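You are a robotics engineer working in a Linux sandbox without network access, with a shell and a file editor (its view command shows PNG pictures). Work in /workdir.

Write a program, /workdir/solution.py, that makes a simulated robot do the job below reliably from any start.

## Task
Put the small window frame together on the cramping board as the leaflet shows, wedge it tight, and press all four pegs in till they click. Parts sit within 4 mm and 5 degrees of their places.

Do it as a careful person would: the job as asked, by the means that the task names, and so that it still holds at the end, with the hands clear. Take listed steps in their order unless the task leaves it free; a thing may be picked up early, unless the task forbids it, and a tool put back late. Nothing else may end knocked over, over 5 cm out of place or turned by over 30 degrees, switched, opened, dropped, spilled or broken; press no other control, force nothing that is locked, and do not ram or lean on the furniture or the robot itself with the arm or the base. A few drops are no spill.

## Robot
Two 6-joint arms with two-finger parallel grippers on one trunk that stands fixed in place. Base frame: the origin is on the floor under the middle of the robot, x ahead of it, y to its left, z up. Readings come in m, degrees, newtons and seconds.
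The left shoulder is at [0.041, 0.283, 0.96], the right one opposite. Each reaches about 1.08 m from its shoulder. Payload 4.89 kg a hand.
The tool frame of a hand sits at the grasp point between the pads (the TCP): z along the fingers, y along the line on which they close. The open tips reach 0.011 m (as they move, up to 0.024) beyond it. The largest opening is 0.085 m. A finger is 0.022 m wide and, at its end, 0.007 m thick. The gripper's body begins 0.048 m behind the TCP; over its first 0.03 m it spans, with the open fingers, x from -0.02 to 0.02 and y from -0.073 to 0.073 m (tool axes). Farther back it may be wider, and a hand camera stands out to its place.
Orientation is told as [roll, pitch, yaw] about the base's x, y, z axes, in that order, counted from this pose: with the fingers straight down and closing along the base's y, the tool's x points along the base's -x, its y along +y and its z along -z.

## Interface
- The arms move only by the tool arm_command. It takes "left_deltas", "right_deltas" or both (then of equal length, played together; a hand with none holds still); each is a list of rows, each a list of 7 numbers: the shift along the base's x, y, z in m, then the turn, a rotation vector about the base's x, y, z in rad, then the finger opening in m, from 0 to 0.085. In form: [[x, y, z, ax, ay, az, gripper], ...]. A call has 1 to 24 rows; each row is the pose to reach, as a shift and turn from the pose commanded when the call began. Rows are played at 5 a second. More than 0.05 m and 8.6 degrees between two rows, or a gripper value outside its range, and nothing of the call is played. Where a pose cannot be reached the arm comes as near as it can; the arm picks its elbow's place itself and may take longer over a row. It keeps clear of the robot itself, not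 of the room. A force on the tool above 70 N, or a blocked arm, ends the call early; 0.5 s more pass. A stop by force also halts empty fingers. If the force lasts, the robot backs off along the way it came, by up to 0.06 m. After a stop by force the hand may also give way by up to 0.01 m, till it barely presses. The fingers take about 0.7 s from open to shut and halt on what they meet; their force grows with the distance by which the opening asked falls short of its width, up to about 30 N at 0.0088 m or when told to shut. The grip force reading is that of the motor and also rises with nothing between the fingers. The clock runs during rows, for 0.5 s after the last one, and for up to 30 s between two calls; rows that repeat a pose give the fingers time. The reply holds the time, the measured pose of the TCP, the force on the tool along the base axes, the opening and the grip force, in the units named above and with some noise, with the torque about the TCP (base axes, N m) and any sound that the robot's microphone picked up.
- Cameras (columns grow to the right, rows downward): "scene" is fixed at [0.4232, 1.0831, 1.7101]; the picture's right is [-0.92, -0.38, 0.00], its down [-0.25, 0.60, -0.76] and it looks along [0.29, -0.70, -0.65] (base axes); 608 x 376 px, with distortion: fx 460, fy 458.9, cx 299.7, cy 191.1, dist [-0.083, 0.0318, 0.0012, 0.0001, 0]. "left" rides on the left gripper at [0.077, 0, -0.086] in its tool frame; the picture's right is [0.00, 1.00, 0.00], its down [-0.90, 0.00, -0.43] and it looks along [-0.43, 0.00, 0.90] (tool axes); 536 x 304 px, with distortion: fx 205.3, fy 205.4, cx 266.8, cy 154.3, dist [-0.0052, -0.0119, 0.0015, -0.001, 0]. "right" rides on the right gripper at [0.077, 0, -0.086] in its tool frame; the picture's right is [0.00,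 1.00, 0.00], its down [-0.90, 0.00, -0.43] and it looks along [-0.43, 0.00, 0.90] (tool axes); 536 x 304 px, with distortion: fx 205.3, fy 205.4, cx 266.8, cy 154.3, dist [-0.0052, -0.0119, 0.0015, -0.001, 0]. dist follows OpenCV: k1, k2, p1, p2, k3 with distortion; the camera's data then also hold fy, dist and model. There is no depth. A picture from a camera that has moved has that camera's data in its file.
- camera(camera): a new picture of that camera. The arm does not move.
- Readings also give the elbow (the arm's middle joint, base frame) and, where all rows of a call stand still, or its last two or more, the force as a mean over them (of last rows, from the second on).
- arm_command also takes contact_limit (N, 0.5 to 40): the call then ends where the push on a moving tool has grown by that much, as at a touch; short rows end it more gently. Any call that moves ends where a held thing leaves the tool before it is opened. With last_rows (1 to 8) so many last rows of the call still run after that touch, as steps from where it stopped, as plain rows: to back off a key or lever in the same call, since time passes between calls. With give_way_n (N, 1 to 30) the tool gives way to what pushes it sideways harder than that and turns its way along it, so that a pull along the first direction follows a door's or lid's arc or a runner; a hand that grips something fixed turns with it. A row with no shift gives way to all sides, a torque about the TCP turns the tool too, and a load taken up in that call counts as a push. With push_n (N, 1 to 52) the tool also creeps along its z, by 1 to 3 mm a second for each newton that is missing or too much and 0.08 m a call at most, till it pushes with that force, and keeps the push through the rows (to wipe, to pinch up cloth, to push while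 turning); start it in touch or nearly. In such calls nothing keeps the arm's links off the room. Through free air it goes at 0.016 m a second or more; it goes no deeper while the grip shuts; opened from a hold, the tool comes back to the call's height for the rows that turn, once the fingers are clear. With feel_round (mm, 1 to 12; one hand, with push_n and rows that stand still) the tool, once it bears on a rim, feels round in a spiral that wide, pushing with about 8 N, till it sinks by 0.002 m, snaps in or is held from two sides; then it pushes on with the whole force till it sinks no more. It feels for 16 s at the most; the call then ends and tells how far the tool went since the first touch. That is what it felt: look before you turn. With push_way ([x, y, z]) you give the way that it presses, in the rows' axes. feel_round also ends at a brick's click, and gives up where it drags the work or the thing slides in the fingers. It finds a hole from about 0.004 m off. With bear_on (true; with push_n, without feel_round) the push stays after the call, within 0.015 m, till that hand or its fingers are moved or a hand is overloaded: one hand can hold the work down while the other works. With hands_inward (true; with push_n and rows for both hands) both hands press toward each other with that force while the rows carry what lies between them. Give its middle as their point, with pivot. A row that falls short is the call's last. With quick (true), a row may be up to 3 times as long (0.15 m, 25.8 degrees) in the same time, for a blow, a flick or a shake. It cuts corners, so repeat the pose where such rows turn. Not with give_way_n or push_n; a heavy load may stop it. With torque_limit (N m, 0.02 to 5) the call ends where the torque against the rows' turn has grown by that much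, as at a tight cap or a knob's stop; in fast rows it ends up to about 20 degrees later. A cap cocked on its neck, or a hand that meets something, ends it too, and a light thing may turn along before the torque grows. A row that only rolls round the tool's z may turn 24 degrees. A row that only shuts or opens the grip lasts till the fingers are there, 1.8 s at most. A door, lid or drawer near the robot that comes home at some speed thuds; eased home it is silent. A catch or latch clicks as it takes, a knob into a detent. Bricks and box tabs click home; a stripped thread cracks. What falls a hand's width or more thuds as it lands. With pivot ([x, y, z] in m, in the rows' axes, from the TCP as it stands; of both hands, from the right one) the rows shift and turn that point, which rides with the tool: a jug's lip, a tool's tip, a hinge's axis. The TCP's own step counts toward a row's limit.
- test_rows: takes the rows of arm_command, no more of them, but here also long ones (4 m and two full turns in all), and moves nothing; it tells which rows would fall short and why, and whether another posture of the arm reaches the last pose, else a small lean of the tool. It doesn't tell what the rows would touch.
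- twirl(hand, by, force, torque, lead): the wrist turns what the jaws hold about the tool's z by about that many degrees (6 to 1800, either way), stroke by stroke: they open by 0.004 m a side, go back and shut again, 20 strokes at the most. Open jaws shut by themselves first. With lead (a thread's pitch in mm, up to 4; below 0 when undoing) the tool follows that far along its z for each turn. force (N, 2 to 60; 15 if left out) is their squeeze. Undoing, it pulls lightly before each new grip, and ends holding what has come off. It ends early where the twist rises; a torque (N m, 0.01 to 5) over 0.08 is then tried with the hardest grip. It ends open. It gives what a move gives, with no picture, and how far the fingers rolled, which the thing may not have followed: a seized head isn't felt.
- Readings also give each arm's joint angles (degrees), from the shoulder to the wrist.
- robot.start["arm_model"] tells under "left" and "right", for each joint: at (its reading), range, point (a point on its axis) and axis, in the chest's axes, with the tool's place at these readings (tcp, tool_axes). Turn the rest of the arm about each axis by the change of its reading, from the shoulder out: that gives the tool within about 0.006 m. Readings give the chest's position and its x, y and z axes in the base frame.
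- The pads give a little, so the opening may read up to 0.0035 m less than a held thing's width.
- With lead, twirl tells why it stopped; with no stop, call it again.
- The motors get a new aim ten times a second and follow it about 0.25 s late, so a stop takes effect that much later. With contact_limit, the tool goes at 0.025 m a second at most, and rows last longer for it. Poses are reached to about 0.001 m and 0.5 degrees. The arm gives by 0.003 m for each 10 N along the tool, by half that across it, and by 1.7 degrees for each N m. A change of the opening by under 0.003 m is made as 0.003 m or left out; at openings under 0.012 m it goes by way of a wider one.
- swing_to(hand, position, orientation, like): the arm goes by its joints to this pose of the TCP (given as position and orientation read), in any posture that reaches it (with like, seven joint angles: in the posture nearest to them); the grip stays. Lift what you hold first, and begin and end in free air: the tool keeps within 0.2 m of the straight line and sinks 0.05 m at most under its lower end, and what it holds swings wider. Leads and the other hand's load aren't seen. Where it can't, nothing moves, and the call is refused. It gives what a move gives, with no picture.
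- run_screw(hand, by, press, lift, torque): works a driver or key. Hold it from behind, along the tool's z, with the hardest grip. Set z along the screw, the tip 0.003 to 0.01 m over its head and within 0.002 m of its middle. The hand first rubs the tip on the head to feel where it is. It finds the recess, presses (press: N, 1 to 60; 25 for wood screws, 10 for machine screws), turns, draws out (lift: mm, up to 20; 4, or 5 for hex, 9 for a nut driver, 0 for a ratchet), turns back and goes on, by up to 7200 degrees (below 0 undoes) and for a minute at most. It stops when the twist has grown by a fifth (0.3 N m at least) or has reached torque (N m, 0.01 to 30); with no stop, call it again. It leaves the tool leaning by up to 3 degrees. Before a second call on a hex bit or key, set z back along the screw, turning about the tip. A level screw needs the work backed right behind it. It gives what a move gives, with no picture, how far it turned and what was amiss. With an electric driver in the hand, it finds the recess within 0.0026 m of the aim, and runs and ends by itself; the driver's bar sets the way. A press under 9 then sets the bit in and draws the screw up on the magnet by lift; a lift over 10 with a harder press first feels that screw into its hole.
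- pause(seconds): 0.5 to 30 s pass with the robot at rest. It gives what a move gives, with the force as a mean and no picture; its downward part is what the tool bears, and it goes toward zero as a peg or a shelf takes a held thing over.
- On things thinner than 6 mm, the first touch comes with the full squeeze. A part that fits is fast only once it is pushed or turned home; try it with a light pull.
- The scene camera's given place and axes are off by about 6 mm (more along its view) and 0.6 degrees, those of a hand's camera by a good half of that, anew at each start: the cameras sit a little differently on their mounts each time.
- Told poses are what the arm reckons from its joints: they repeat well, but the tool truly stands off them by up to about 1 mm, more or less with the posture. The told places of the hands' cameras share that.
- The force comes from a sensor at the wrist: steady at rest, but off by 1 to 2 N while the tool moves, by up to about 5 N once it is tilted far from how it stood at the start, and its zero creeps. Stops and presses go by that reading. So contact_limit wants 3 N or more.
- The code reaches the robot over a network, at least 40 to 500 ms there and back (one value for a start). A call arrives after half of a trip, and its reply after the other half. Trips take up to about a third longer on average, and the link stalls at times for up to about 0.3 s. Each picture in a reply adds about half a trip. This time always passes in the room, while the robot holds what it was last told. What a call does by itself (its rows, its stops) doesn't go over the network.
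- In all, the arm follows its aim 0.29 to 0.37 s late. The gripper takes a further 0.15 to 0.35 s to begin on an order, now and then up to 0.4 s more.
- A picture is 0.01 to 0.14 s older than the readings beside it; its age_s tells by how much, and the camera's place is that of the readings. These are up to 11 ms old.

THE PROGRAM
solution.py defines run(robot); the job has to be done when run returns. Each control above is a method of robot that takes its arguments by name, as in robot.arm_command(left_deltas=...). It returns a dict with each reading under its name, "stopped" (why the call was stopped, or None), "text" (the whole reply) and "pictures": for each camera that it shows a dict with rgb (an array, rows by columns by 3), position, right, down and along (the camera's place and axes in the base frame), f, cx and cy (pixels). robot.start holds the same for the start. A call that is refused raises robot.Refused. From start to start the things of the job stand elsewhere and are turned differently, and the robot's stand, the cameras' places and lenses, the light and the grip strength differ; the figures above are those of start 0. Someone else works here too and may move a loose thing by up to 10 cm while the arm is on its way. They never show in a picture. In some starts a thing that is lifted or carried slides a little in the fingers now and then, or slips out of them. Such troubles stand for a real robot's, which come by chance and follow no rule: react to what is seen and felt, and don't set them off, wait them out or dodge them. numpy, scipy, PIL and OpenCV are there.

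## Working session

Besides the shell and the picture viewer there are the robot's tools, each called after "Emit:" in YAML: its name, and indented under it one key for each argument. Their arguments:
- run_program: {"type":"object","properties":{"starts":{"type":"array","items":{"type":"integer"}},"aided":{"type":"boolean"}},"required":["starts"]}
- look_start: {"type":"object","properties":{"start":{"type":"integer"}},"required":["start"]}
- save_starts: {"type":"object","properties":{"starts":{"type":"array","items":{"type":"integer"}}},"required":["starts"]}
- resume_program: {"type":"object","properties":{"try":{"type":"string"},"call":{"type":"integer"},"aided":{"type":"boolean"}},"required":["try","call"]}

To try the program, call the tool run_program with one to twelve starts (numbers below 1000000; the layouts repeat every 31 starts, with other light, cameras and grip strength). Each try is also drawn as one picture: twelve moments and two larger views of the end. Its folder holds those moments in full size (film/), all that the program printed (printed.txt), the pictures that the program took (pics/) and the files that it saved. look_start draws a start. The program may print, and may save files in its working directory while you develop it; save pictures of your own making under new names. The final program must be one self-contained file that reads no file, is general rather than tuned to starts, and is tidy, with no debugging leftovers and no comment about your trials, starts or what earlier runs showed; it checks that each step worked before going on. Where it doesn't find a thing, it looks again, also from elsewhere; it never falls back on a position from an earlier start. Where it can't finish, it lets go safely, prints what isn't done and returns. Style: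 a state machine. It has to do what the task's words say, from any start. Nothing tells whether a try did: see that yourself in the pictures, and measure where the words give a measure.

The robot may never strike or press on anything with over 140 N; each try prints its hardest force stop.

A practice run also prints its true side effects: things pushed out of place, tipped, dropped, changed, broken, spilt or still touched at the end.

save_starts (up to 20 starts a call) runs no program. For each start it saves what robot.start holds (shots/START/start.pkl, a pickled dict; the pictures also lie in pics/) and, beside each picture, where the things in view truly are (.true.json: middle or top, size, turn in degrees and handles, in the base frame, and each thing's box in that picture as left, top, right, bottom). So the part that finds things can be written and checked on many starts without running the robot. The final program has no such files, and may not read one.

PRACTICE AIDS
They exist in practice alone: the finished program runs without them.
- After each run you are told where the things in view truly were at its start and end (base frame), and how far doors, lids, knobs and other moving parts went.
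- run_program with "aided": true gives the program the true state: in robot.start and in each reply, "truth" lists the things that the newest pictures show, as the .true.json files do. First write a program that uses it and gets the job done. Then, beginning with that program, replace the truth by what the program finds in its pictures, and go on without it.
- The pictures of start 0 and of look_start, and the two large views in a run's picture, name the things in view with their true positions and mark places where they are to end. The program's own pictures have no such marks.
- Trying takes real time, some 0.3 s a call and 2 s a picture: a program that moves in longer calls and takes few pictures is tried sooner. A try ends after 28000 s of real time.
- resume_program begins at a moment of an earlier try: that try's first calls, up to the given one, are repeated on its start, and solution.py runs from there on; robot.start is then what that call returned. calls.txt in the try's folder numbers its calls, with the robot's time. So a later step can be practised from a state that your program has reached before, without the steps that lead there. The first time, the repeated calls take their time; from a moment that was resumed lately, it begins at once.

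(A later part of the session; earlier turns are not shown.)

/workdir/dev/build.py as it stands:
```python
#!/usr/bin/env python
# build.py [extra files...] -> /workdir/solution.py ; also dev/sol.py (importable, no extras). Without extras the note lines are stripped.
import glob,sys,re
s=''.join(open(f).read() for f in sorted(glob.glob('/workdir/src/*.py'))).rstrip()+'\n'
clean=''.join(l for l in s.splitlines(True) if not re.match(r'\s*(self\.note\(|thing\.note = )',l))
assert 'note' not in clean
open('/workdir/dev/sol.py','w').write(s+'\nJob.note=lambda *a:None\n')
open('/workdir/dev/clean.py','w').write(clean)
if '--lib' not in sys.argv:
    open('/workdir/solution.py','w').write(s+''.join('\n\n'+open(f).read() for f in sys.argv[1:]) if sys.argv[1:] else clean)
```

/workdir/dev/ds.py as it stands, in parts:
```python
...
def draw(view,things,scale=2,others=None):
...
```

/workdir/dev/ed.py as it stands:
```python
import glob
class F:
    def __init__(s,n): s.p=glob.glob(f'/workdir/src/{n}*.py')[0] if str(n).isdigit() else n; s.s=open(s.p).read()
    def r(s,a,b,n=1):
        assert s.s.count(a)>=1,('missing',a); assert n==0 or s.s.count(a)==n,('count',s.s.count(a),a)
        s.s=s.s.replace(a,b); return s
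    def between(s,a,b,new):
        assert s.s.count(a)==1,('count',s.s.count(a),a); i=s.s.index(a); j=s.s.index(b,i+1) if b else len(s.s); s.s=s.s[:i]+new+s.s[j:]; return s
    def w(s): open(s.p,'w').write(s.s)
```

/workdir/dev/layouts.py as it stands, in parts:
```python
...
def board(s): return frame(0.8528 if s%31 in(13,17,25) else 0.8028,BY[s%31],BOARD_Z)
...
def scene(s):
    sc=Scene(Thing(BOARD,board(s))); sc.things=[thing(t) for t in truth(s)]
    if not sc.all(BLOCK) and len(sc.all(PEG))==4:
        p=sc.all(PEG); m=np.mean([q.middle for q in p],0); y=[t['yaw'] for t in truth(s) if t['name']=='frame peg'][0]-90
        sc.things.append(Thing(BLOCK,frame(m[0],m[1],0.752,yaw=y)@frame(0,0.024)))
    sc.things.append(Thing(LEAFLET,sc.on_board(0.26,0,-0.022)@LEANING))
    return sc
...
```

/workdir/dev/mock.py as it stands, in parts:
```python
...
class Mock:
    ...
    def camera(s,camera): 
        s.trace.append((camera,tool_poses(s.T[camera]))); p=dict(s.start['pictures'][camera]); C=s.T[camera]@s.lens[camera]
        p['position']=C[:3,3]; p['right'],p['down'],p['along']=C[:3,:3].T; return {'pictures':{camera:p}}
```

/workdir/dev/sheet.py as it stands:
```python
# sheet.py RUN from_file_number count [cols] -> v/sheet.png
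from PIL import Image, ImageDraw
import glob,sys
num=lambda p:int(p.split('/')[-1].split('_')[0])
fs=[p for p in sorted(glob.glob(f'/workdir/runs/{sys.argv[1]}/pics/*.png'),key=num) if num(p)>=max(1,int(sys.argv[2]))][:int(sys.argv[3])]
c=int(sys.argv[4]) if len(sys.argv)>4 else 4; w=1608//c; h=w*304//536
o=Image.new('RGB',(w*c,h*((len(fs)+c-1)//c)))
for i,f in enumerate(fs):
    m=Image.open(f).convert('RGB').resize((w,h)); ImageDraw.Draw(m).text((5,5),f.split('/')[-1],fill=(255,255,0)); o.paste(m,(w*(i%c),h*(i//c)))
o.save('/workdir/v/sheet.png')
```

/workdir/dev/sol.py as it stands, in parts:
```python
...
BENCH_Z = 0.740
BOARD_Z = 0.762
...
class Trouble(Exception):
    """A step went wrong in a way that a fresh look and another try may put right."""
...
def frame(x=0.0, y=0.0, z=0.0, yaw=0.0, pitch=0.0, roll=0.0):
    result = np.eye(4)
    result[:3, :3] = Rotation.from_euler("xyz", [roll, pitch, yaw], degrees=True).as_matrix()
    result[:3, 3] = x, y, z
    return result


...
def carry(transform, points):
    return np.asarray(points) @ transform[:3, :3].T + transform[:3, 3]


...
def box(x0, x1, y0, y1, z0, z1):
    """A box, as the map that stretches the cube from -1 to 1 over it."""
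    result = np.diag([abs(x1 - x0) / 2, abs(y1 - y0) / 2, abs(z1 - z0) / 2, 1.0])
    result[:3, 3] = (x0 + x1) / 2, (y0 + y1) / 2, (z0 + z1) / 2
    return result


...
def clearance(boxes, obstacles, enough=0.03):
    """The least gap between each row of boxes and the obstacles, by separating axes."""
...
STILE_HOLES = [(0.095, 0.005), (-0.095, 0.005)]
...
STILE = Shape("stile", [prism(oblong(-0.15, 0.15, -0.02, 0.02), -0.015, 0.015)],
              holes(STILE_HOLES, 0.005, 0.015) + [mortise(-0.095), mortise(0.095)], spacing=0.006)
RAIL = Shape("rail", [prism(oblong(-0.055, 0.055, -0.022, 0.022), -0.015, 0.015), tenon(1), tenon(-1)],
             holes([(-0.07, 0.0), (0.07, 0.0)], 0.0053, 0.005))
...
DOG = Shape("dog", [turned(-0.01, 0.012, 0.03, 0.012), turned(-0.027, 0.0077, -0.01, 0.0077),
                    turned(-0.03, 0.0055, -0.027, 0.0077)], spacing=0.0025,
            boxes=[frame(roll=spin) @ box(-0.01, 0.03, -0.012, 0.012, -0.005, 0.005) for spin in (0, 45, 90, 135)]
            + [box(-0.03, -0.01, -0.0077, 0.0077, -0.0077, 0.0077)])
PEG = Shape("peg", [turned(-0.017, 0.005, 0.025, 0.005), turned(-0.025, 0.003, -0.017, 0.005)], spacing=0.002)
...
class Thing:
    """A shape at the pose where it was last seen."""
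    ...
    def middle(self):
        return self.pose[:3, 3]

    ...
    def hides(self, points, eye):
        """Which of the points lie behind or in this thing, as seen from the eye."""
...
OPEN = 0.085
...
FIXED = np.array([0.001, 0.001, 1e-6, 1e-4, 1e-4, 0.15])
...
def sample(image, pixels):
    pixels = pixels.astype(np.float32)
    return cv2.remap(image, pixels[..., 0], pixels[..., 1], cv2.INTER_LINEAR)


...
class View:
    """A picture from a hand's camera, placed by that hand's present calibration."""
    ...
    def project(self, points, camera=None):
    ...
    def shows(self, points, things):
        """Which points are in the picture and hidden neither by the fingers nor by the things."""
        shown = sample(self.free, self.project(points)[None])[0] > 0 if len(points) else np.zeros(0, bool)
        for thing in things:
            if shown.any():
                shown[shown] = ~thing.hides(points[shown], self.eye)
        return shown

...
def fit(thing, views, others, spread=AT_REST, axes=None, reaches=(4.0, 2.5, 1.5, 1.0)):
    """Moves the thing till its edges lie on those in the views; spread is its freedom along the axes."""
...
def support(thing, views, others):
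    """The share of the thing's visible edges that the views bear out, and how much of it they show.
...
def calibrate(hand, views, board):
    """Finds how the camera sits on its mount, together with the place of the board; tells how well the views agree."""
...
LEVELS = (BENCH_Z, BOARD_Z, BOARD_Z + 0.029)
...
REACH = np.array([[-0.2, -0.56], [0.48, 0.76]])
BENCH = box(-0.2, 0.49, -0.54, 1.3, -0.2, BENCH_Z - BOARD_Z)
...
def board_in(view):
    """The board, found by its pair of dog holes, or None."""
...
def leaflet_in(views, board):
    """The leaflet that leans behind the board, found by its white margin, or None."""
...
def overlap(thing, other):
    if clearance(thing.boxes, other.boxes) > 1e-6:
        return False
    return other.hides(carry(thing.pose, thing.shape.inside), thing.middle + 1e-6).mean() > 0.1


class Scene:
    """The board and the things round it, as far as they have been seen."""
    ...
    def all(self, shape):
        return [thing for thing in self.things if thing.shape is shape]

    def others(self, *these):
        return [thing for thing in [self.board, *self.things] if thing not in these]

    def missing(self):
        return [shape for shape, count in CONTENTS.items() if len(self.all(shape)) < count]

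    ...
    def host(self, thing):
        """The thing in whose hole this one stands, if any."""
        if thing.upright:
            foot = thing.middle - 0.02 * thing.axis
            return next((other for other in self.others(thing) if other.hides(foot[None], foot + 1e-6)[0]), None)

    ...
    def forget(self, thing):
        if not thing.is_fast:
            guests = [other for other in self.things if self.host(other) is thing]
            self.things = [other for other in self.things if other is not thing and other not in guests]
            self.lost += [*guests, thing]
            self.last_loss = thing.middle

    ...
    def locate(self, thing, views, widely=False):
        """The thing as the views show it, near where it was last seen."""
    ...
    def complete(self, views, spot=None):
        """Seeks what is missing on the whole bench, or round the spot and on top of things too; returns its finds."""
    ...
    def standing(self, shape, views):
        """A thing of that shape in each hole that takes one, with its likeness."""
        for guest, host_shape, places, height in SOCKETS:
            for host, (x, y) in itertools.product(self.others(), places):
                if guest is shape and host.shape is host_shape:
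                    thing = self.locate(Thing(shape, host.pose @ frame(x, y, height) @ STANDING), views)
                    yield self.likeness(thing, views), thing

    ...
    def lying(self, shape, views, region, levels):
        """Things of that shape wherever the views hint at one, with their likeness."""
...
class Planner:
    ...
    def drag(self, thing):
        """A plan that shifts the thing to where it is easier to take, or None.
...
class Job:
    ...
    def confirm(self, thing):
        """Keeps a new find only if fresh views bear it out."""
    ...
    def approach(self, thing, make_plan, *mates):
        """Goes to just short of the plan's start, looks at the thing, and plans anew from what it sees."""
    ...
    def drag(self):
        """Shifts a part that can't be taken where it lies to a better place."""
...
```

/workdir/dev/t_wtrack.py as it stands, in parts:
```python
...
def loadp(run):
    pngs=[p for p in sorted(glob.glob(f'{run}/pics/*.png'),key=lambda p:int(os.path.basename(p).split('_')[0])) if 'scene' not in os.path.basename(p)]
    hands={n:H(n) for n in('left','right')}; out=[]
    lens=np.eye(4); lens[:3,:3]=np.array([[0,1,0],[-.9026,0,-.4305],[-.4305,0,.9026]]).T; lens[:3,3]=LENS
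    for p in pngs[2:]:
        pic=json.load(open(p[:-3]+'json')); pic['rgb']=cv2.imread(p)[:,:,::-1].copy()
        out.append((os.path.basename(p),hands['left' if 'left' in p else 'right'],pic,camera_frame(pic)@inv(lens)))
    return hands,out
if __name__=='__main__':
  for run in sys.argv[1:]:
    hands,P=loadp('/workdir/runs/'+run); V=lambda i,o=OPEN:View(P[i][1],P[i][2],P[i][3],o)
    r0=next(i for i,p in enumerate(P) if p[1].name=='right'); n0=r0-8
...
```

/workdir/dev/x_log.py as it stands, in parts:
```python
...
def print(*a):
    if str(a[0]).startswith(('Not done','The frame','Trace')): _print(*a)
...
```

Emit:
run_program:
  starts: [126,129]
  aided: true

```text
start 126: the program ran to its end; ended at 925 s after 424 calls; force stops 0; side effects: none; picture: runs/033_start126/film.png
truly, at the start (base frame, m): frame stile middle [0.842, 0.151, 0.755], turned 166.0 degrees; frame rail middle [0.729, -0.358, 0.755], turned -4.0 degrees; cramp wedge middle [0.877, 0.388, 0.752], turned -12.0 degrees; frame stile middle [0.911, 0.264, 0.755], turned -177.0 degrees; frame rail middle [0.762, -0.47, 0.755], turned -161.0 degrees; cramp wedge middle [0.865, 0.332, 0.752], turned 1.0 degrees; round dog middle [0.996, -0.304, 0.77], turned -125.0 degrees; round dog middle [0.892, -0.288, 0.752], turned -93.0 degrees; frame peg middle [0.889, -0.326, 0.773], turned 0.0 degrees; frame peg middle [0.889, -0.37, 0.773], turned 0.0 degrees; frame peg middle [0.889, -0.414, 0.773], turned 0.0 degrees; frame peg middle [0.889, -0.458, 0.773], turned 0.0 degrees; power switch middle [0.394, -0.77, 0.875], turned to 90.0 degrees (shut 0.0, open 90.0); planer plug middle [0.433, -0.71, 0.62], turned -90.0 degrees
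truly, at the end (base frame, m): frame stile middle [0.758, -0.079, 0.777], turned -90.0 degrees; frame rail middle [0.833, 0.016, 0.777], turned 0.0 degrees; cramp wedge middle [0.728, -0.163, 0.774], turned -95.0 degrees; frame stile middle [0.908, -0.08, 0.777], turned 90.0 degrees; frame rail middle [0.833, -0.174, 0.777], turned 180.0 degrees; cramp wedge middle [0.728, 0.007, 0.774], turned -95.0 degrees; round dog middle [0.705, 0.005, 0.772], turned -94.0 degrees; round dog middle [0.705, -0.165, 0.772], turned 179.0 degrees; frame peg middle [0.903, -0.175, 0.791], turned 10.0 degrees; frame peg middle [0.903, 0.015, 0.791], turned 36.0 degrees; frame peg middle [0.763, 0.016, 0.791], turned 36.0 degrees; frame peg middle [0.763, -0.174, 0.791], turned 20.0 degrees; baluster middle [0.738, 0.63, 0.829], turned -90.0 degrees; drilled block middle [0.738, 0.63, 0.752], turned -90.0 degrees
truly, parts that move: power switch turns from 0 (shut) to 90 (open) degrees: 90 at the start, 90 to 90 on the way, 90 at the end
The frame is together, wedged and pegged.

start 129: the program ran to its end; ended at 915 s after 447 calls; force stops 0; side effects: none; picture: runs/033_start129/film.png
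truly, at the start (base frame, m): frame stile middle [0.814, 0.151, 0.755], turned 175.0 degrees; frame rail middle [0.764, -0.298, 0.755], turned 10.0 degrees; cramp wedge middle [0.749, 0.367, 0.752], turned -29.0 degrees; frame stile middle [0.796, 0.235, 0.755], turned -179.0 degrees; frame rail middle [0.783, -0.435, 0.755], turned -7.0 degrees; cramp wedge middle [0.887, 0.332, 0.752], turned 81.0 degrees; round dog middle [0.834, -0.517, 0.77], turned -60.0 degrees; frame peg middle [0.966, -0.331, 0.773], turned -8.0 degrees; frame peg middle [0.96, -0.375, 0.773], turned -8.0 degrees; frame peg middle [0.954, -0.419, 0.773], turned -8.0 degrees; frame peg middle [0.947, -0.462, 0.773], turned -8.0 degrees; power switch middle [0.394, -0.77, 0.875], turned to 90.0 degrees (shut 0.0, open 90.0)
truly, at the end (base frame, m): frame stile middle [0.908, -0.08, 0.777], turned 90.0 degrees; frame rail middle [0.833, -0.175, 0.777], turned 0.0 degrees; cramp wedge middle [0.728, 0.008, 0.774], turned -95.0 degrees; frame stile middle [0.758, -0.081, 0.777], turned -90.0 degrees; frame rail middle [0.833, 0.015, 0.777], turned 0.0 degrees; cramp wedge middle [0.728, -0.162, 0.774], turned -95.0 degrees; round dog middle [0.705, 0.005, 0.772], turned -6.0 degrees; round dog middle [0.705, -0.165, 0.772], turned -92.0 degrees; frame peg middle [0.763, -0.176, 0.791], turned -4.0 degrees; frame peg middle [0.763, 0.014, 0.791], turned 11.0 degrees; frame peg middle [0.903, -0.175, 0.791], turned 17.0 degrees; frame peg middle [0.903, 0.015, 0.791], turned 32.0 degrees; baluster middle [0.738, 0.63, 0.829], turned -90.0 degrees; drilled block middle [0.738, 0.63, 0.752], turned -90.0 degrees
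truly, parts that move: power switch turns from 0 (shut) to 90 (open) degrees: 90 at the start, 90 to 90 on the way, 90 at the end
The frame is together, wedged and pegged.
```

```bash
cd /workdir && cat > solution.py <<'E'
def run(robot):
    print("\n".join(l[:330] for l in robot.start["text"].splitlines() if not l.startswith(("right", "chest", "left_elbow", "left_joint"))))
    rep = robot.camera(camera="scene")
    print([(t["name"][6:], t["centre"], t["yaw"]) for t in rep["truth"] if t["name"][6:] in ("wedge", "stile")])
E
python dev/sheet.py 032_start129 271 2 2
```

```text
(no output)
```

Emit:
resume_program:
  try: "032_start129"
  call: 237
  aided: true

```text
start 129: the program ran to its end; ended at 479 s after 1 calls; force stops 1, the hardest at 70 N; side effects: none; picture: runs/034_start129/film.png
truly, at the start (base frame, m): frame stile middle [0.814, 0.151, 0.755], turned 175.0 degrees; frame rail middle [0.764, -0.298, 0.755], turned 10.0 degrees; cramp wedge middle [0.749, 0.367, 0.752], turned -29.0 degrees; frame stile middle [0.796, 0.235, 0.755], turned -179.0 degrees; frame rail middle [0.783, -0.435, 0.755], turned -7.0 degrees; cramp wedge middle [0.887, 0.332, 0.752], turned 81.0 degrees; round dog middle [0.834, -0.517, 0.77], turned -60.0 degrees; frame peg middle [0.966, -0.331, 0.773], turned -8.0 degrees; frame peg middle [0.96, -0.375, 0.773], turned -8.0 degrees; frame peg middle [0.954, -0.419, 0.773], turned -8.0 degrees; frame peg middle [0.947, -0.462, 0.773], turned -8.0 degrees; power switch middle [0.394, -0.77, 0.875], turned to 90.0 degrees (shut 0.0, open 90.0)
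truly, at the end (base frame, m): frame stile middle [0.907, -0.088, 0.777], turned 90.0 degrees; frame rail middle [0.832, -0.183, 0.777], turned 0.0 degrees; cramp wedge middle [0.725, -0.017, 0.774], turned -94.0 degrees; frame stile middle [0.755, -0.087, 0.777], turned -90.0 degrees; frame rail middle [0.83, 0.008, 0.777], turned 0.0 degrees; cramp wedge middle [0.887, 0.332, 0.752], turned 81.0 degrees; round dog middle [0.706, 0.005, 0.772], turned -12.0 degrees; frame peg middle [0.966, -0.331, 0.773], turned -8.0 degrees; frame peg middle [0.96, -0.375, 0.773], turned -8.0 degrees; frame peg middle [0.954, -0.419, 0.773], turned -8.0 degrees; frame peg middle [0.947, -0.462, 0.773], turned -8.0 degrees; peg block middle [0.981, -0.4, 0.752], turned -98.0 degrees; leaflet middle [1.128, 0.05, 0.873], turned -84.0 degrees
truly, parts that move: power switch turns from 0 (shut) to 90 (open) degrees: 90 at the start, 90 to 90 on the way, 90 at the end
time: 478.4
left_position: [0.7003, -0.0824, 0.7938]
left_orientation: [-0.7, -5.8, -29.6]
left_ft_force: [0.0, -0.7, -0.4]
left_ft_torque: [0.06, 0.04, -0.02]
left_width: 0.0099
left_finger_force: 0.9
left joints allow a turn about the tool's z of: [170.0, -170.0]
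stops so far: 1, the hardest at 70 N
stopped in row 13 (left hand): the force on the tool passed its limit at 70 N (the readings are from after the stop); the commanded pose is now the measured one
[('stile', [0.907, -0.088, 0.777], 90.0), ('wedge', [0.725, -0.017, 0.774], -94.0), ('stile', [0.755, -0.087, 0.777], -90.0), ('wedge', [0.887, 0.332, 0.752], 81.0)]
```

```bash
cd /workdir && cp dev/final_030.py solution.py; python dev/sheet.py 032_start126 232 9 3; grep -n "right dog" -A6 runs/033_start126/trace.txt | cut -c1-150 | head -24
```

```text
57:[197 406s] bring right dog pic 49
58-[199 439s]    plan right stopover 6.2 [0.892, -0.283, 0.763, 87.32, 0.0, 0.0] [0.706, -0.442, 0.763, -44.887, -0.0, 0.0]
59:[203 479s] put_down right dog pic 50
60-[207 487s]    steady 1.02 1.1 [0.4, 0.4, -0.7] [-0.3, 3.3, -0.5]
61-[209 492s]    down -0.8
62:[214 499s] bring right dog pic 52
63-[216 505s]    plan right transfer 4.1 [0.723, -0.417, 0.771, 45.98, -45.0, 0.0] [0.687, -0.167, 0.8, 9.958, 45.0, 0.0]
64:[220 517s] insert right dog pic 53
65-[226 531s]    insert 0.0 1.2 [-0.5, 0.1, -5.3]
66-[231 538s] bring left wedge pic 55
67-[234 546s]    plan left transfer 0.2 [0.878, 0.332, 0.769, 1.395, 0.0, 0.0] [0.701, -0.073, 0.791, -110.042, -0.0, 0.0]
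68-[239 556s]    grip 24.0 1.0 0.52 [-0.2, -0.1, -0.0]
69-[239 556s] put_down left wedge pic 57
70-[243 566s]    steady 1.04 1.04 [0.0, 0.0, 0.0] [-0.0, 0.0, -0.0]
--
117:[424 924s] end [('far stile', [0.0, 0.4, -0.0]), ('left rail', [-1.1, 0.7, -0.0]), ('right rail', [-0.7, 0.7, -0.0]), ('near stile', [0.0, 1.3, -0
```

View /workdir/v/sheet.png

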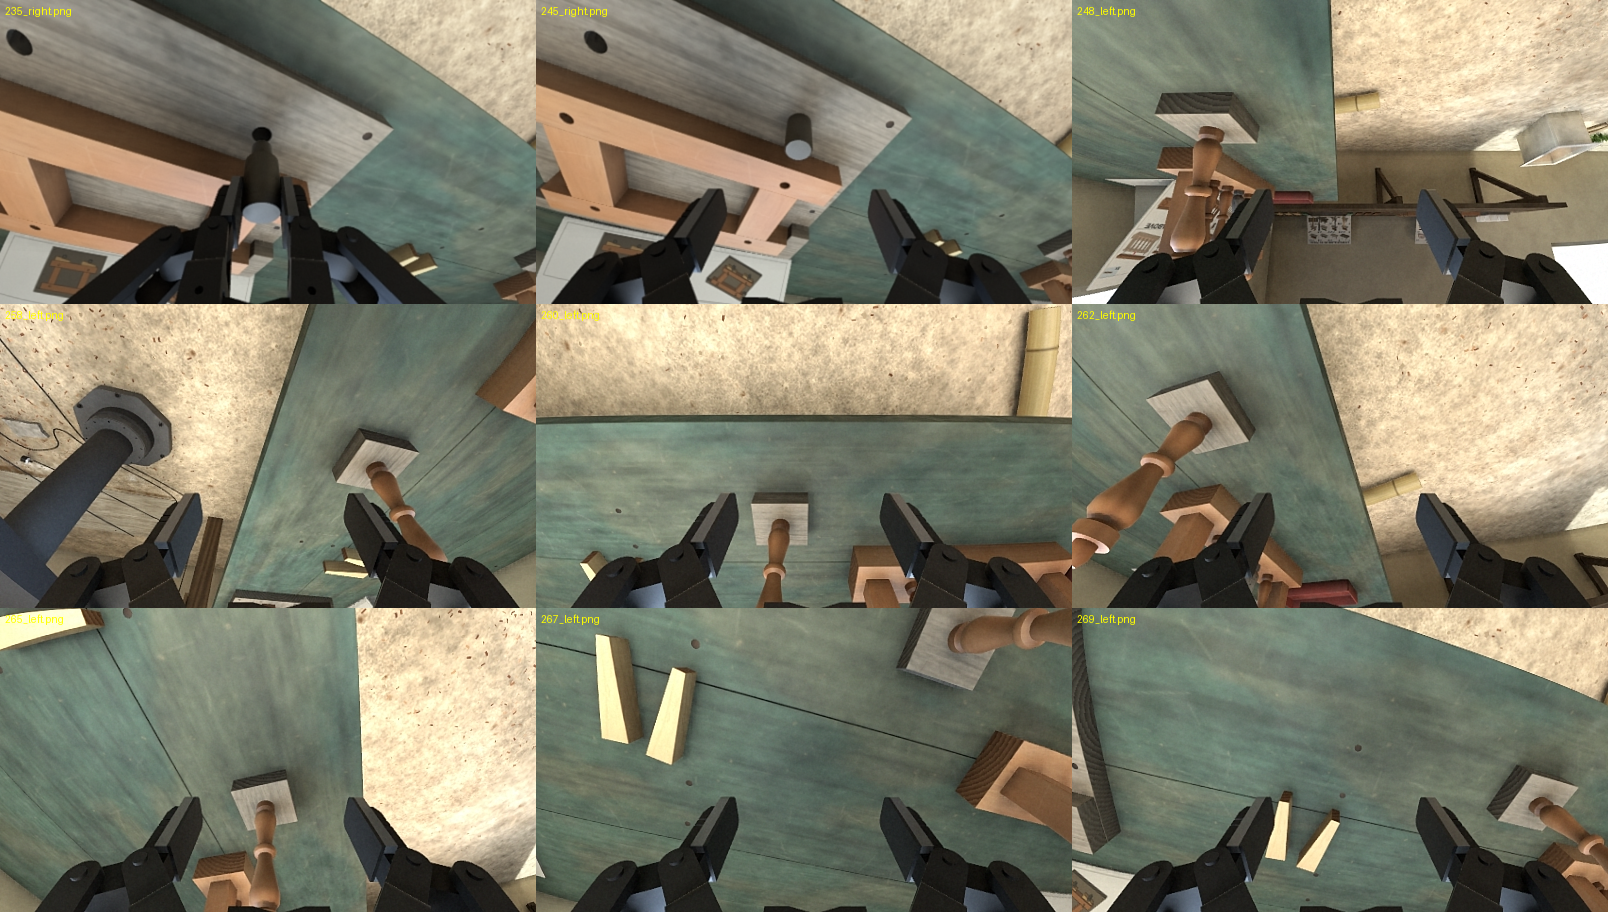

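```bash
cd /workdir/dev && export OMP_NUM_THREADS=1 && cat > t_sv.py <<'E'
from t_wtrack import *
def survey(run):
    hands,P=loadp('/workdir/runs/'+run); V=lambda i,o=OPEN:View(P[i][1],P[i][2],P[i][3],o)
    r0=next(i for i,p in enumerate(P) if p[1].name=='right'); n0=r0-8
    b=board_in(V(n0-1)); vs=[]
    for h,i0 in(('left',n0),('right',r0)):
        own=[V(i) for i in range(i0,i0+4)]; calibrate(hands[h],own,b); vs+=own+[V(i) for i in range(i0+4,i0+8)]
    fit(b,vs,[],FIXED,reaches=(1.5,1.)); sc=Scene(b); sc.things=[leaflet_in(vs,b)]
    return sc,vs,P,V
def spy():
    adm=Scene.admit
    def admit(self,c):
        c=sorted(c,key=lambda e:-e[0])
        if c and c[0][1].shape is DOG: print('  ',[(round(float(s),2),np.round(t.middle,3).tolist(),np.round(t.axis,1).tolist()) for s,t in c[:5] if s>.4])
        return adm(self,c)
    Scene.admit=admit
if __name__=='__main__':
  spy()
  for run in sys.argv[1:]:
    sc,vs,P,V=survey(run); sc.complete(vs); print(run,[(t.shape.name,t.note) for t in sc.things[1:]])
    if '126' in run:
        from ds import crop
        ims=[]
        for d in sc.all(DOG)[1:]+[Thing(DOG,frame(.892,-.288,.752,-3))]:
            row=[]
            for v in vs:
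                s,sh=support(d,[v],sc.others(d))
                if sh>.2 and len(row)<6:
                    im=draw(v,[d],4,[d]); x,y=(v.project(d.middle[None])[0]*4).astype(int); im=cv2.copyMakeBorder(im,130,130,130,130,0)[y:y+260,x:x+260].copy()
                    if im.shape[:2]==(260,260): cv2.putText(im,f'{s:.2f} {sh:.2f}',(3,15),0,.5,(0,255,255)); row.append(im)
            ims.append(np.hstack(row+[np.zeros((260,260,3),np.uint8)]*(6-len(row))))
        cv2.imwrite('../v/ph.png',np.vstack(ims))
E
python t_sv.py 032_start126; grep found ../runs/033_start126/trace.txt | grep dog
```

```text
   []
   [(1.09, [0.996, -0.303, 0.77], [-0.0, 0.0, 1.0]), (0.65, [0.6, 0.658, 0.752], [-0.0, -1.0, 0.0]), (0.63, [0.601, 0.419, 0.752], [-0.1, 1.0, 0.0]), (0.63, [0.601, 0.417, 0.752], [-0.1, -1.0, 0.0]), (0.63, [0.891, -0.278, 0.752], [-1.0, -0.1, 0.0])]
032_start126 [('stile', 0.94), ('stile', 0.88), ('rail', 0.91), ('rail', 0.91), ('peg block', 0.92), ('peg', 0.94), ('peg', 0.93), ('peg', 0.91), ('peg', 0.86), ('wedge', 0.86), ('wedge', 0.84), ('dog', 1.09), ('dog', 0.65)]
[37 65s]   found dog [0.996, -0.303, 0.77] [0.0, 0.0, 1.0] 1.09 pic 16
[37 65s]   found dog [0.892, -0.289, 0.752] [-1.0, 0.07, -0.0] 0.73 pic 16
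```

View /workdir/v/ph.png

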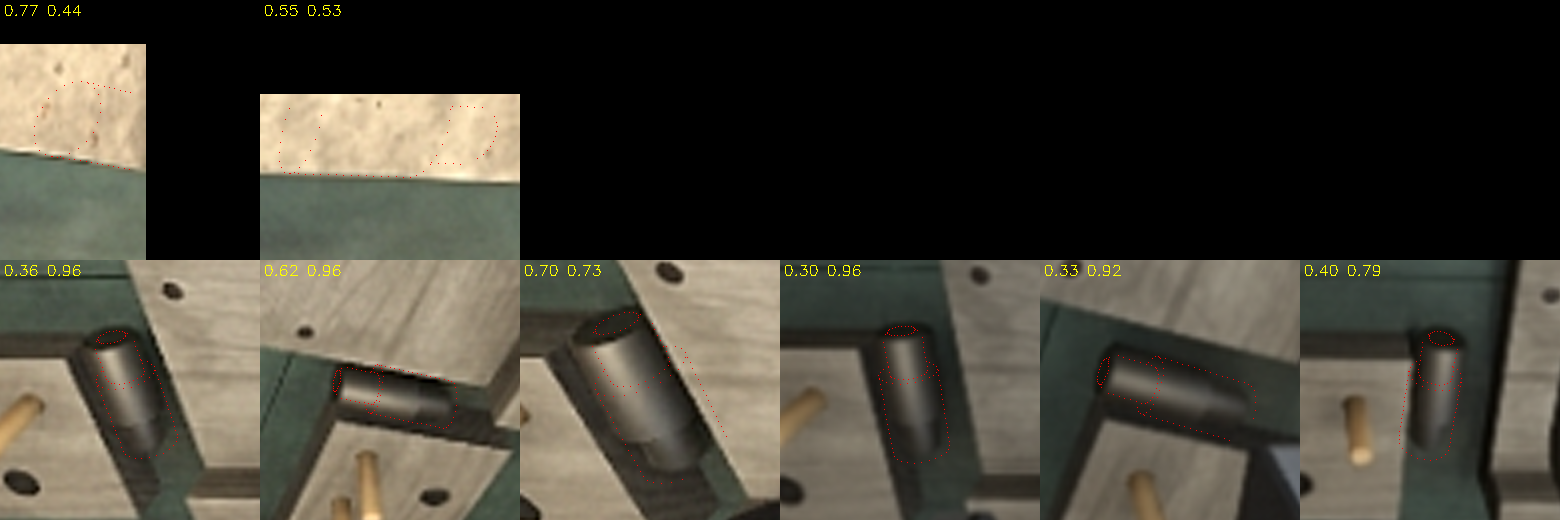

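```bash
cd /workdir/dev && export OMP_NUM_THREADS=1 && cat mk_resume.py x_state.py | cut -c1-220; cat > t_edge.py <<'E'
from t_sv import *
for run in sys.argv[1:]:
    sc,vs,P,V=survey(run); out=[]
    for a,b,ax in (((-.26,-.14),np.arange(-.5,.7,.05),0),((-.62,-.48),np.arange(-.15,.4,.03),1)):
        t=np.arange(*a,.001); r=[]
        for u in b:
            pts=np.c_[t,np.full(len(t),u),np.full(len(t),BENCH_Z-BOARD_Z)]
            if ax: pts=pts[:,[1,0,2]]
            W=carry(sc.board.pose,pts)
            for v in vs:
                if v.shows(W,[]).all():
                    red=sample(v.colour,v.project(W)[None])[0][:,0]; d=np.diff(red)
                    if d.min()<-.03: r.append(t[d.argmin()]+.0005)
        out.append((len(r),np.round(np.percentile(r,[25,50,75]),4).tolist() if r else None))
    print(run,out)
E
python t_edge.py 032_start126 030_start110 030_start117
```

```text
# mk_resume.py run pic [clicked pegs] -> dev/x_state.py (extra after x_log); resume at the printed call
from ds import *
run,i=sys.argv[1],int(sys.argv[2]); clicked=int(sys.argv[3]) if len(sys.argv)>3 else 0
log=pickle.load(open(f'/workdir/runs/{run}/log.pkl','rb')); e=log[i]
cal={}
for x in log[:i+1]: cal[x['hand']]=(x['mount'].tolist(),np.asarray(x['grey']).tolist(),(inv(x['tool'])@camera_frame(x['picture'])).tolist())
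things=[(n,p.tolist()) for n,p,_ in (log[i+1]['things'] if i+1<len(log) else e['after'])]
open('/workdir/dev/x_state.py','w').write(f'''_CAL={cal!r}
_THINGS={things!r}
_SURV={e['surveyed'].tolist()!r}
_ai=Arm.__init__
def _arm_init(self,robot,name):
    pics=robot.start.setdefault('pictures',{{}}); pics.setdefault(name,next(iter(pics.values())))
    _ai(self,robot,name); m,g,l=_CAL[name]; self.grey=np.array(g); self.mount,self.lens,self.calibrated=np.array(m),np.array(l),True
Arm.__init__=_arm_init
def _restore(self):
    by={{s.name:s for s in (LEAFLET,STILE,RAIL,BLOCK,WEDGE,DOG,PEG,BOARD)}}; ts=[Thing(by[n],np.array(p)) for n,p in _THINGS]
    self.scene=Scene(ts[0]); self.scene.things=ts[1:]; self.scene.surveyed=np.array(_SURV); self.planner=Planner(self.scene,self.arms)
    self.arm=next(a for a in self.arms if a.name=={e['hand']!r}); self.scene.last_loss=self.arm.pose[:3]
    for s in self.steps[8:8+{clicked}]: s.clicked=True
    return getattr(self,'experiment',self.choose)
Job.find_board=_restore
''')
print('call',e['n'],[n for n,_ in things])
_CAL={'left': ([[0.9999779994146872, -0.0002332997916138182, 0.006629197372755274, 0.001728439125768053], [0.00023875600001406282, 0.9999996334274134, -0.0008222776971762431, 0.001285930202058099], [-0.006629003105457847
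_THINGS=[('board', [[0.9999999964606651, -8.413483198570273e-05, -1.5031431259796865e-09, 0.8531869735280329], [8.413483198571404e-05, 0.9999999964606648, 7.551176656445487e-09, -0.1291992386882448], [1.502507803680529e-
_SURV=[[0.9999999803587803, 0.00019819797832956937, -7.306504095163276e-10, 0.8525974535024096], [-0.00019819797832956347, 0.9999999803587803, 8.28511282971989e-09, -0.1289150047072824], [7.322924877788101e-10, -8.284967
_ai=Arm.__init__
def _arm_init(self,robot,name):
    pics=robot.start.setdefault('pictures',{}); pics.setdefault(name,next(iter(pics.values())))
    _ai(self,robot,name); m,g,l=_CAL[name]; self.grey=np.array(g); self.mount,self.lens,self.calibrated=np.array(m),np.array(l),True
Arm.__init__=_arm_init
def _restore(self):
    by={s.name:s for s in (LEAFLET,STILE,RAIL,BLOCK,WEDGE,DOG,PEG,BOARD)}; ts=[Thing(by[n],np.array(p)) for n,p in _THINGS]
    self.scene=Scene(ts[0]); self.scene.things=ts[1:]; self.scene.surveyed=np.array(_SURV); self.planner=Planner(self.scene,self.arms)
    self.arm=next(a for a in self.arms if a.name=='left'); self.scene.last_loss=self.arm.pose[:3]
    for s in self.steps[8:8+0]: s.clicked=True
    return getattr(self,'experiment',self.choose)
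Job.find_board=_restore
032_start126 [(17, [-0.1935, -0.1935, -0.1925]), (17, [-0.5385, -0.5375, -0.5375])]
030_start110 [(18, [-0.1935, -0.1935, -0.1935]), (17, [-0.5385, -0.5385, -0.5375])]
030_start117 [(18, [-0.1945, -0.1945, -0.1935]), (20, [-0.5385, -0.5385, -0.5375])]
```

```bash
cd /workdir/dev && export OMP_NUM_THREADS=1 && python - <<'E'
from ed import F
F(50).r('BENCH = box(-0.2, 0.49, -0.54, 1.3,','BENCH = box(-0.194, 0.49, -0.538, 1.3,').r('''CONTENTS = {STILE''','''# The poses of a rail in the mortises of a stile.
JOINTS = [frame(x, 0.075, yaw=yaw) for x, _ in STILE_HOLES for yaw in (90.0, -90.0)]
CONTENTS = {STILE''').r('''def overlap(thing, other):
    if clearance(thing.boxes, other.boxes) > 1e-6:
        return False
    return other.hides(carry(thing.pose, thing.shape.inside), thing.middle + 1e-6).mean() > 0.1
''','''def overlap(thing, other):
    """Whether the thing's body, not counting a tenon or a spigot, lies partly in the other."""
    if clearance(thing.boxes, other.boxes) > 1e-6:
        return False
    return other.hides(carry(thing.pose, thing.shape.core), thing.middle + 1e-6).mean() > 0.1
''').r('''    def is_in_the_way(self, thing):
''','''    def is_over_the_bench(self, thing):
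        return abs(carry(inv(self.board.pose @ BENCH), thing.middle)[:2]).max() < 0.99

    def is_in_the_way(self, thing):
''').r('''        if ((shares > 0.4) & (shown > 0.2)).sum() < 2 or shown.max() < 0.33 or is_off_colour:
''','''        is_vague = ((shares > 0.4) & (shown > 0.2)).sum() < 2 or shown.max() < 0.33
        if is_vague or is_off_colour or not self.is_over_the_bench(thing):
''').r('''            if abs(thing.middle[2] - pose[2, 3]) < 0.017:
''','''            if abs(thing.middle[2] - pose[2, 3]) < 0.017 and self.is_over_the_bench(thing):
''').r('''    def likeness(self, thing, views):
''','''    def doubt(self, thing):
        """Forgets a thing that may never have been there, so that it takes better views to find it there again."""
        self.forget(thing)
        self.phantoms.append(thing)

    def likeness(self, thing, views):
''').between('    def complete(self','    def admit(self','''    def complete(self, views, spot=None):
        """Seeks what is missing on the whole bench, or round the spot and on top of things too.

        Returns those of its finds that lie loose.
        """
        loose, region, levels = [], REACH + self.board.middle[:2], LEVELS[:1]
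        if spot is not None:
            region, levels = np.clip(spot[:2] + [[-0.22], [0.22]], *region), LEVELS
            views = [view for view in views if norm((view.eye - spot)[:2]) < 0.35]
        for shape in CONTENTS if len(views) > 1 else ():
            if shape in self.missing():
                self.admit([*self.standing(shape, views), *self.jointed(shape, views)])
            known = len(self.things)
            while shape in self.missing() and (shape is not PEG or spot is not None):
                found = self.stray_pegs(views, region) if shape is PEG else self.lying(shape, views, region, levels)
                if not self.admit(found):
                    break
            loose += [thing for thing in self.things[known:] if not self.host(thing)]
        return loose

''').r('''    def stray_pegs(self''','''    def jointed(self, shape, views):
        """A rail in each free mortise, or a stile on each free tenon, of what lies on the board, with its likeness."""
        for mate, joint in itertools.product(filter(self.is_in_the_way, self.things), JOINTS):
            if {shape, mate.shape} == {STILE, RAIL}:
                thing = Thing(shape, mate.pose @ (joint if shape is RAIL else inv(joint)))
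                if not any(overlap(thing, other) for other in self.others()):
                    thing = self.locate(thing, views, True)
                    yield self.likeness(thing, views), thing

    def stray_pegs(self''').w()
F(20).r('''        self.inside = np.vstack(skin)
''','''        self.inside, self.core = np.vstack(skin), np.vstack(skin[:3])
''').w()
F(60).r('''        if fell_short:
            raise Trouble("a pose was out of reach")
''','''        if "passed its limit" in (reply["stopped"] or ""):
            raise Trouble("the hand met something hard")
        if fell_short:
            raise Trouble("a pose was out of reach")
''').w()
F(80).r('''                self.scene.forget(thing)
                self.scene.phantoms.append(thing)
''','''                self.scene.doubt(thing)
''').r('''                    if not scene.host(thing):
                        self.confirm(thing)
''','''                    self.confirm(thing)
''').r('''        plan = self.approach(self.part, lambda: self.planner.drag(self.part))
''','''        if not self.planner.drag(self.part):
            self.scene.doubt(self.part)
            raise Trouble(f"there is no way to get at the {self.part.shape.name}")
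        plan = self.approach(self.part, lambda: self.planner.drag(self.part))
''').r('left < 0.0004 or','left < 0.0006 or').r('onward = max(0.8 * left, 0.0006) * board','onward = max(0.8 * left, 0.0006) * board').w()
E
python build.py --lib; grep -h "  ! " ../runs/0[12]*/trace.txt | grep -o "stopped in.*" | sed 's/row [0-9]*//; s/left hand\|right hand//; s/[0-9]\+ N/N/' | cut -c1-75 | sort | uniq -c; python t_sv.py 032_start126 030_start109 030_start111
```

```text
      1 stopped in  (): it sank and bears again, or is held from two sides; the com
     23 stopped in  (): the force on the tool changed by as much as was asked; the 
      5 stopped in  (): the held thing left the tool; the commanded pose is now th
     27 stopped in  (): the held thing left the tool; the commanded pose is now the
   []
   [(1.09, [0.996, -0.303, 0.77], [-0.0, 0.0, 1.0]), (0.75, [0.767, 0.625, 0.752], [-0.1, -1.0, 0.0]), (0.73, [0.892, -0.289, 0.752], [-1.0, 0.1, -0.0]), (0.63, [0.891, -0.278, 0.752], [-1.0, -0.1, 0.0]), (0.62, [0.718, 0.646, 0.752], [0.0, -1.0, 0.0])]
032_start126 [('stile', 0.94), ('stile', 0.88), ('rail', 0.91), ('rail', 0.91), ('peg block', 0.92), ('peg', 0.94), ('peg', 0.93), ('peg', 0.91), ('peg', 0.86), ('wedge', 0.86), ('wedge', 0.84), ('dog', 1.09), ('dog', 0.75)]
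   []
   [(1.14, [0.985, -0.366, 0.77], [0.0, 0.0, 1.0]), (0.99, [0.979, -0.287, 0.752], [1.0, 0.2, -0.0]), (0.77, [0.984, -0.287, 0.752], [-1.0, -0.1, 0.0]), (0.76, [1.186, -0.068, 0.752], [-0.9, -0.4, -0.0]), (0.73, [1.165, -0.077, 0.752], [-1.0, -0.1, 0.0])]
030_start109 [('stile', 0.93), ('stile', 0.92), ('rail', 0.92), ('rail', 0.9), ('peg block', 0.95), ('peg', 0.96), ('peg', 0.95), ('peg', 0.92), ('peg', 0.9), ('wedge', 0.93), ('wedge', 0.85), ('dog', 1.14), ('dog', 0.99)]
   []
   [(1.04, [0.996, -0.385, 0.77], [0.0, 0.0, 1.0]), (0.96, [0.867, -0.253, 0.752], [0.1, -1.0, -0.0]), (0.69, [0.867, -0.257, 0.752], [-0.0, 1.0, 0.0]), (0.52, [0.714, 0.682, 0.77], [-0.0, -0.0, 1.0]), (0.5, [0.717, 0.696, 0.752], [-0.0, -1.0, 0.0])]
030_start111 [('stile', 0.91), ('stile', 0.87), ('rail', 0.9), ('rail', 0.87), ('peg block', 0.91), ('peg', 0.88), ('peg', 0.88), ('peg', 0.86), ('peg', 0.81), ('wedge', 0.91), ('wedge', 0.79), ('dog', 1.04), ('dog', 0.96)]
```

```bash
cd /workdir && ls && wc -l src/*.py
```

```text
dev
pics
runs
shots
solution.py
src
src_029
start0
v
   126 src/10_geometry.py
   154 src/20_shapes.py
    58 src/30_hand.py
   267 src/40_vision.py
   375 src/50_scene.py
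   127 src/60_arm.py
   326 src/70_plan.py
   550 src/80_job.py
  1983 total
```

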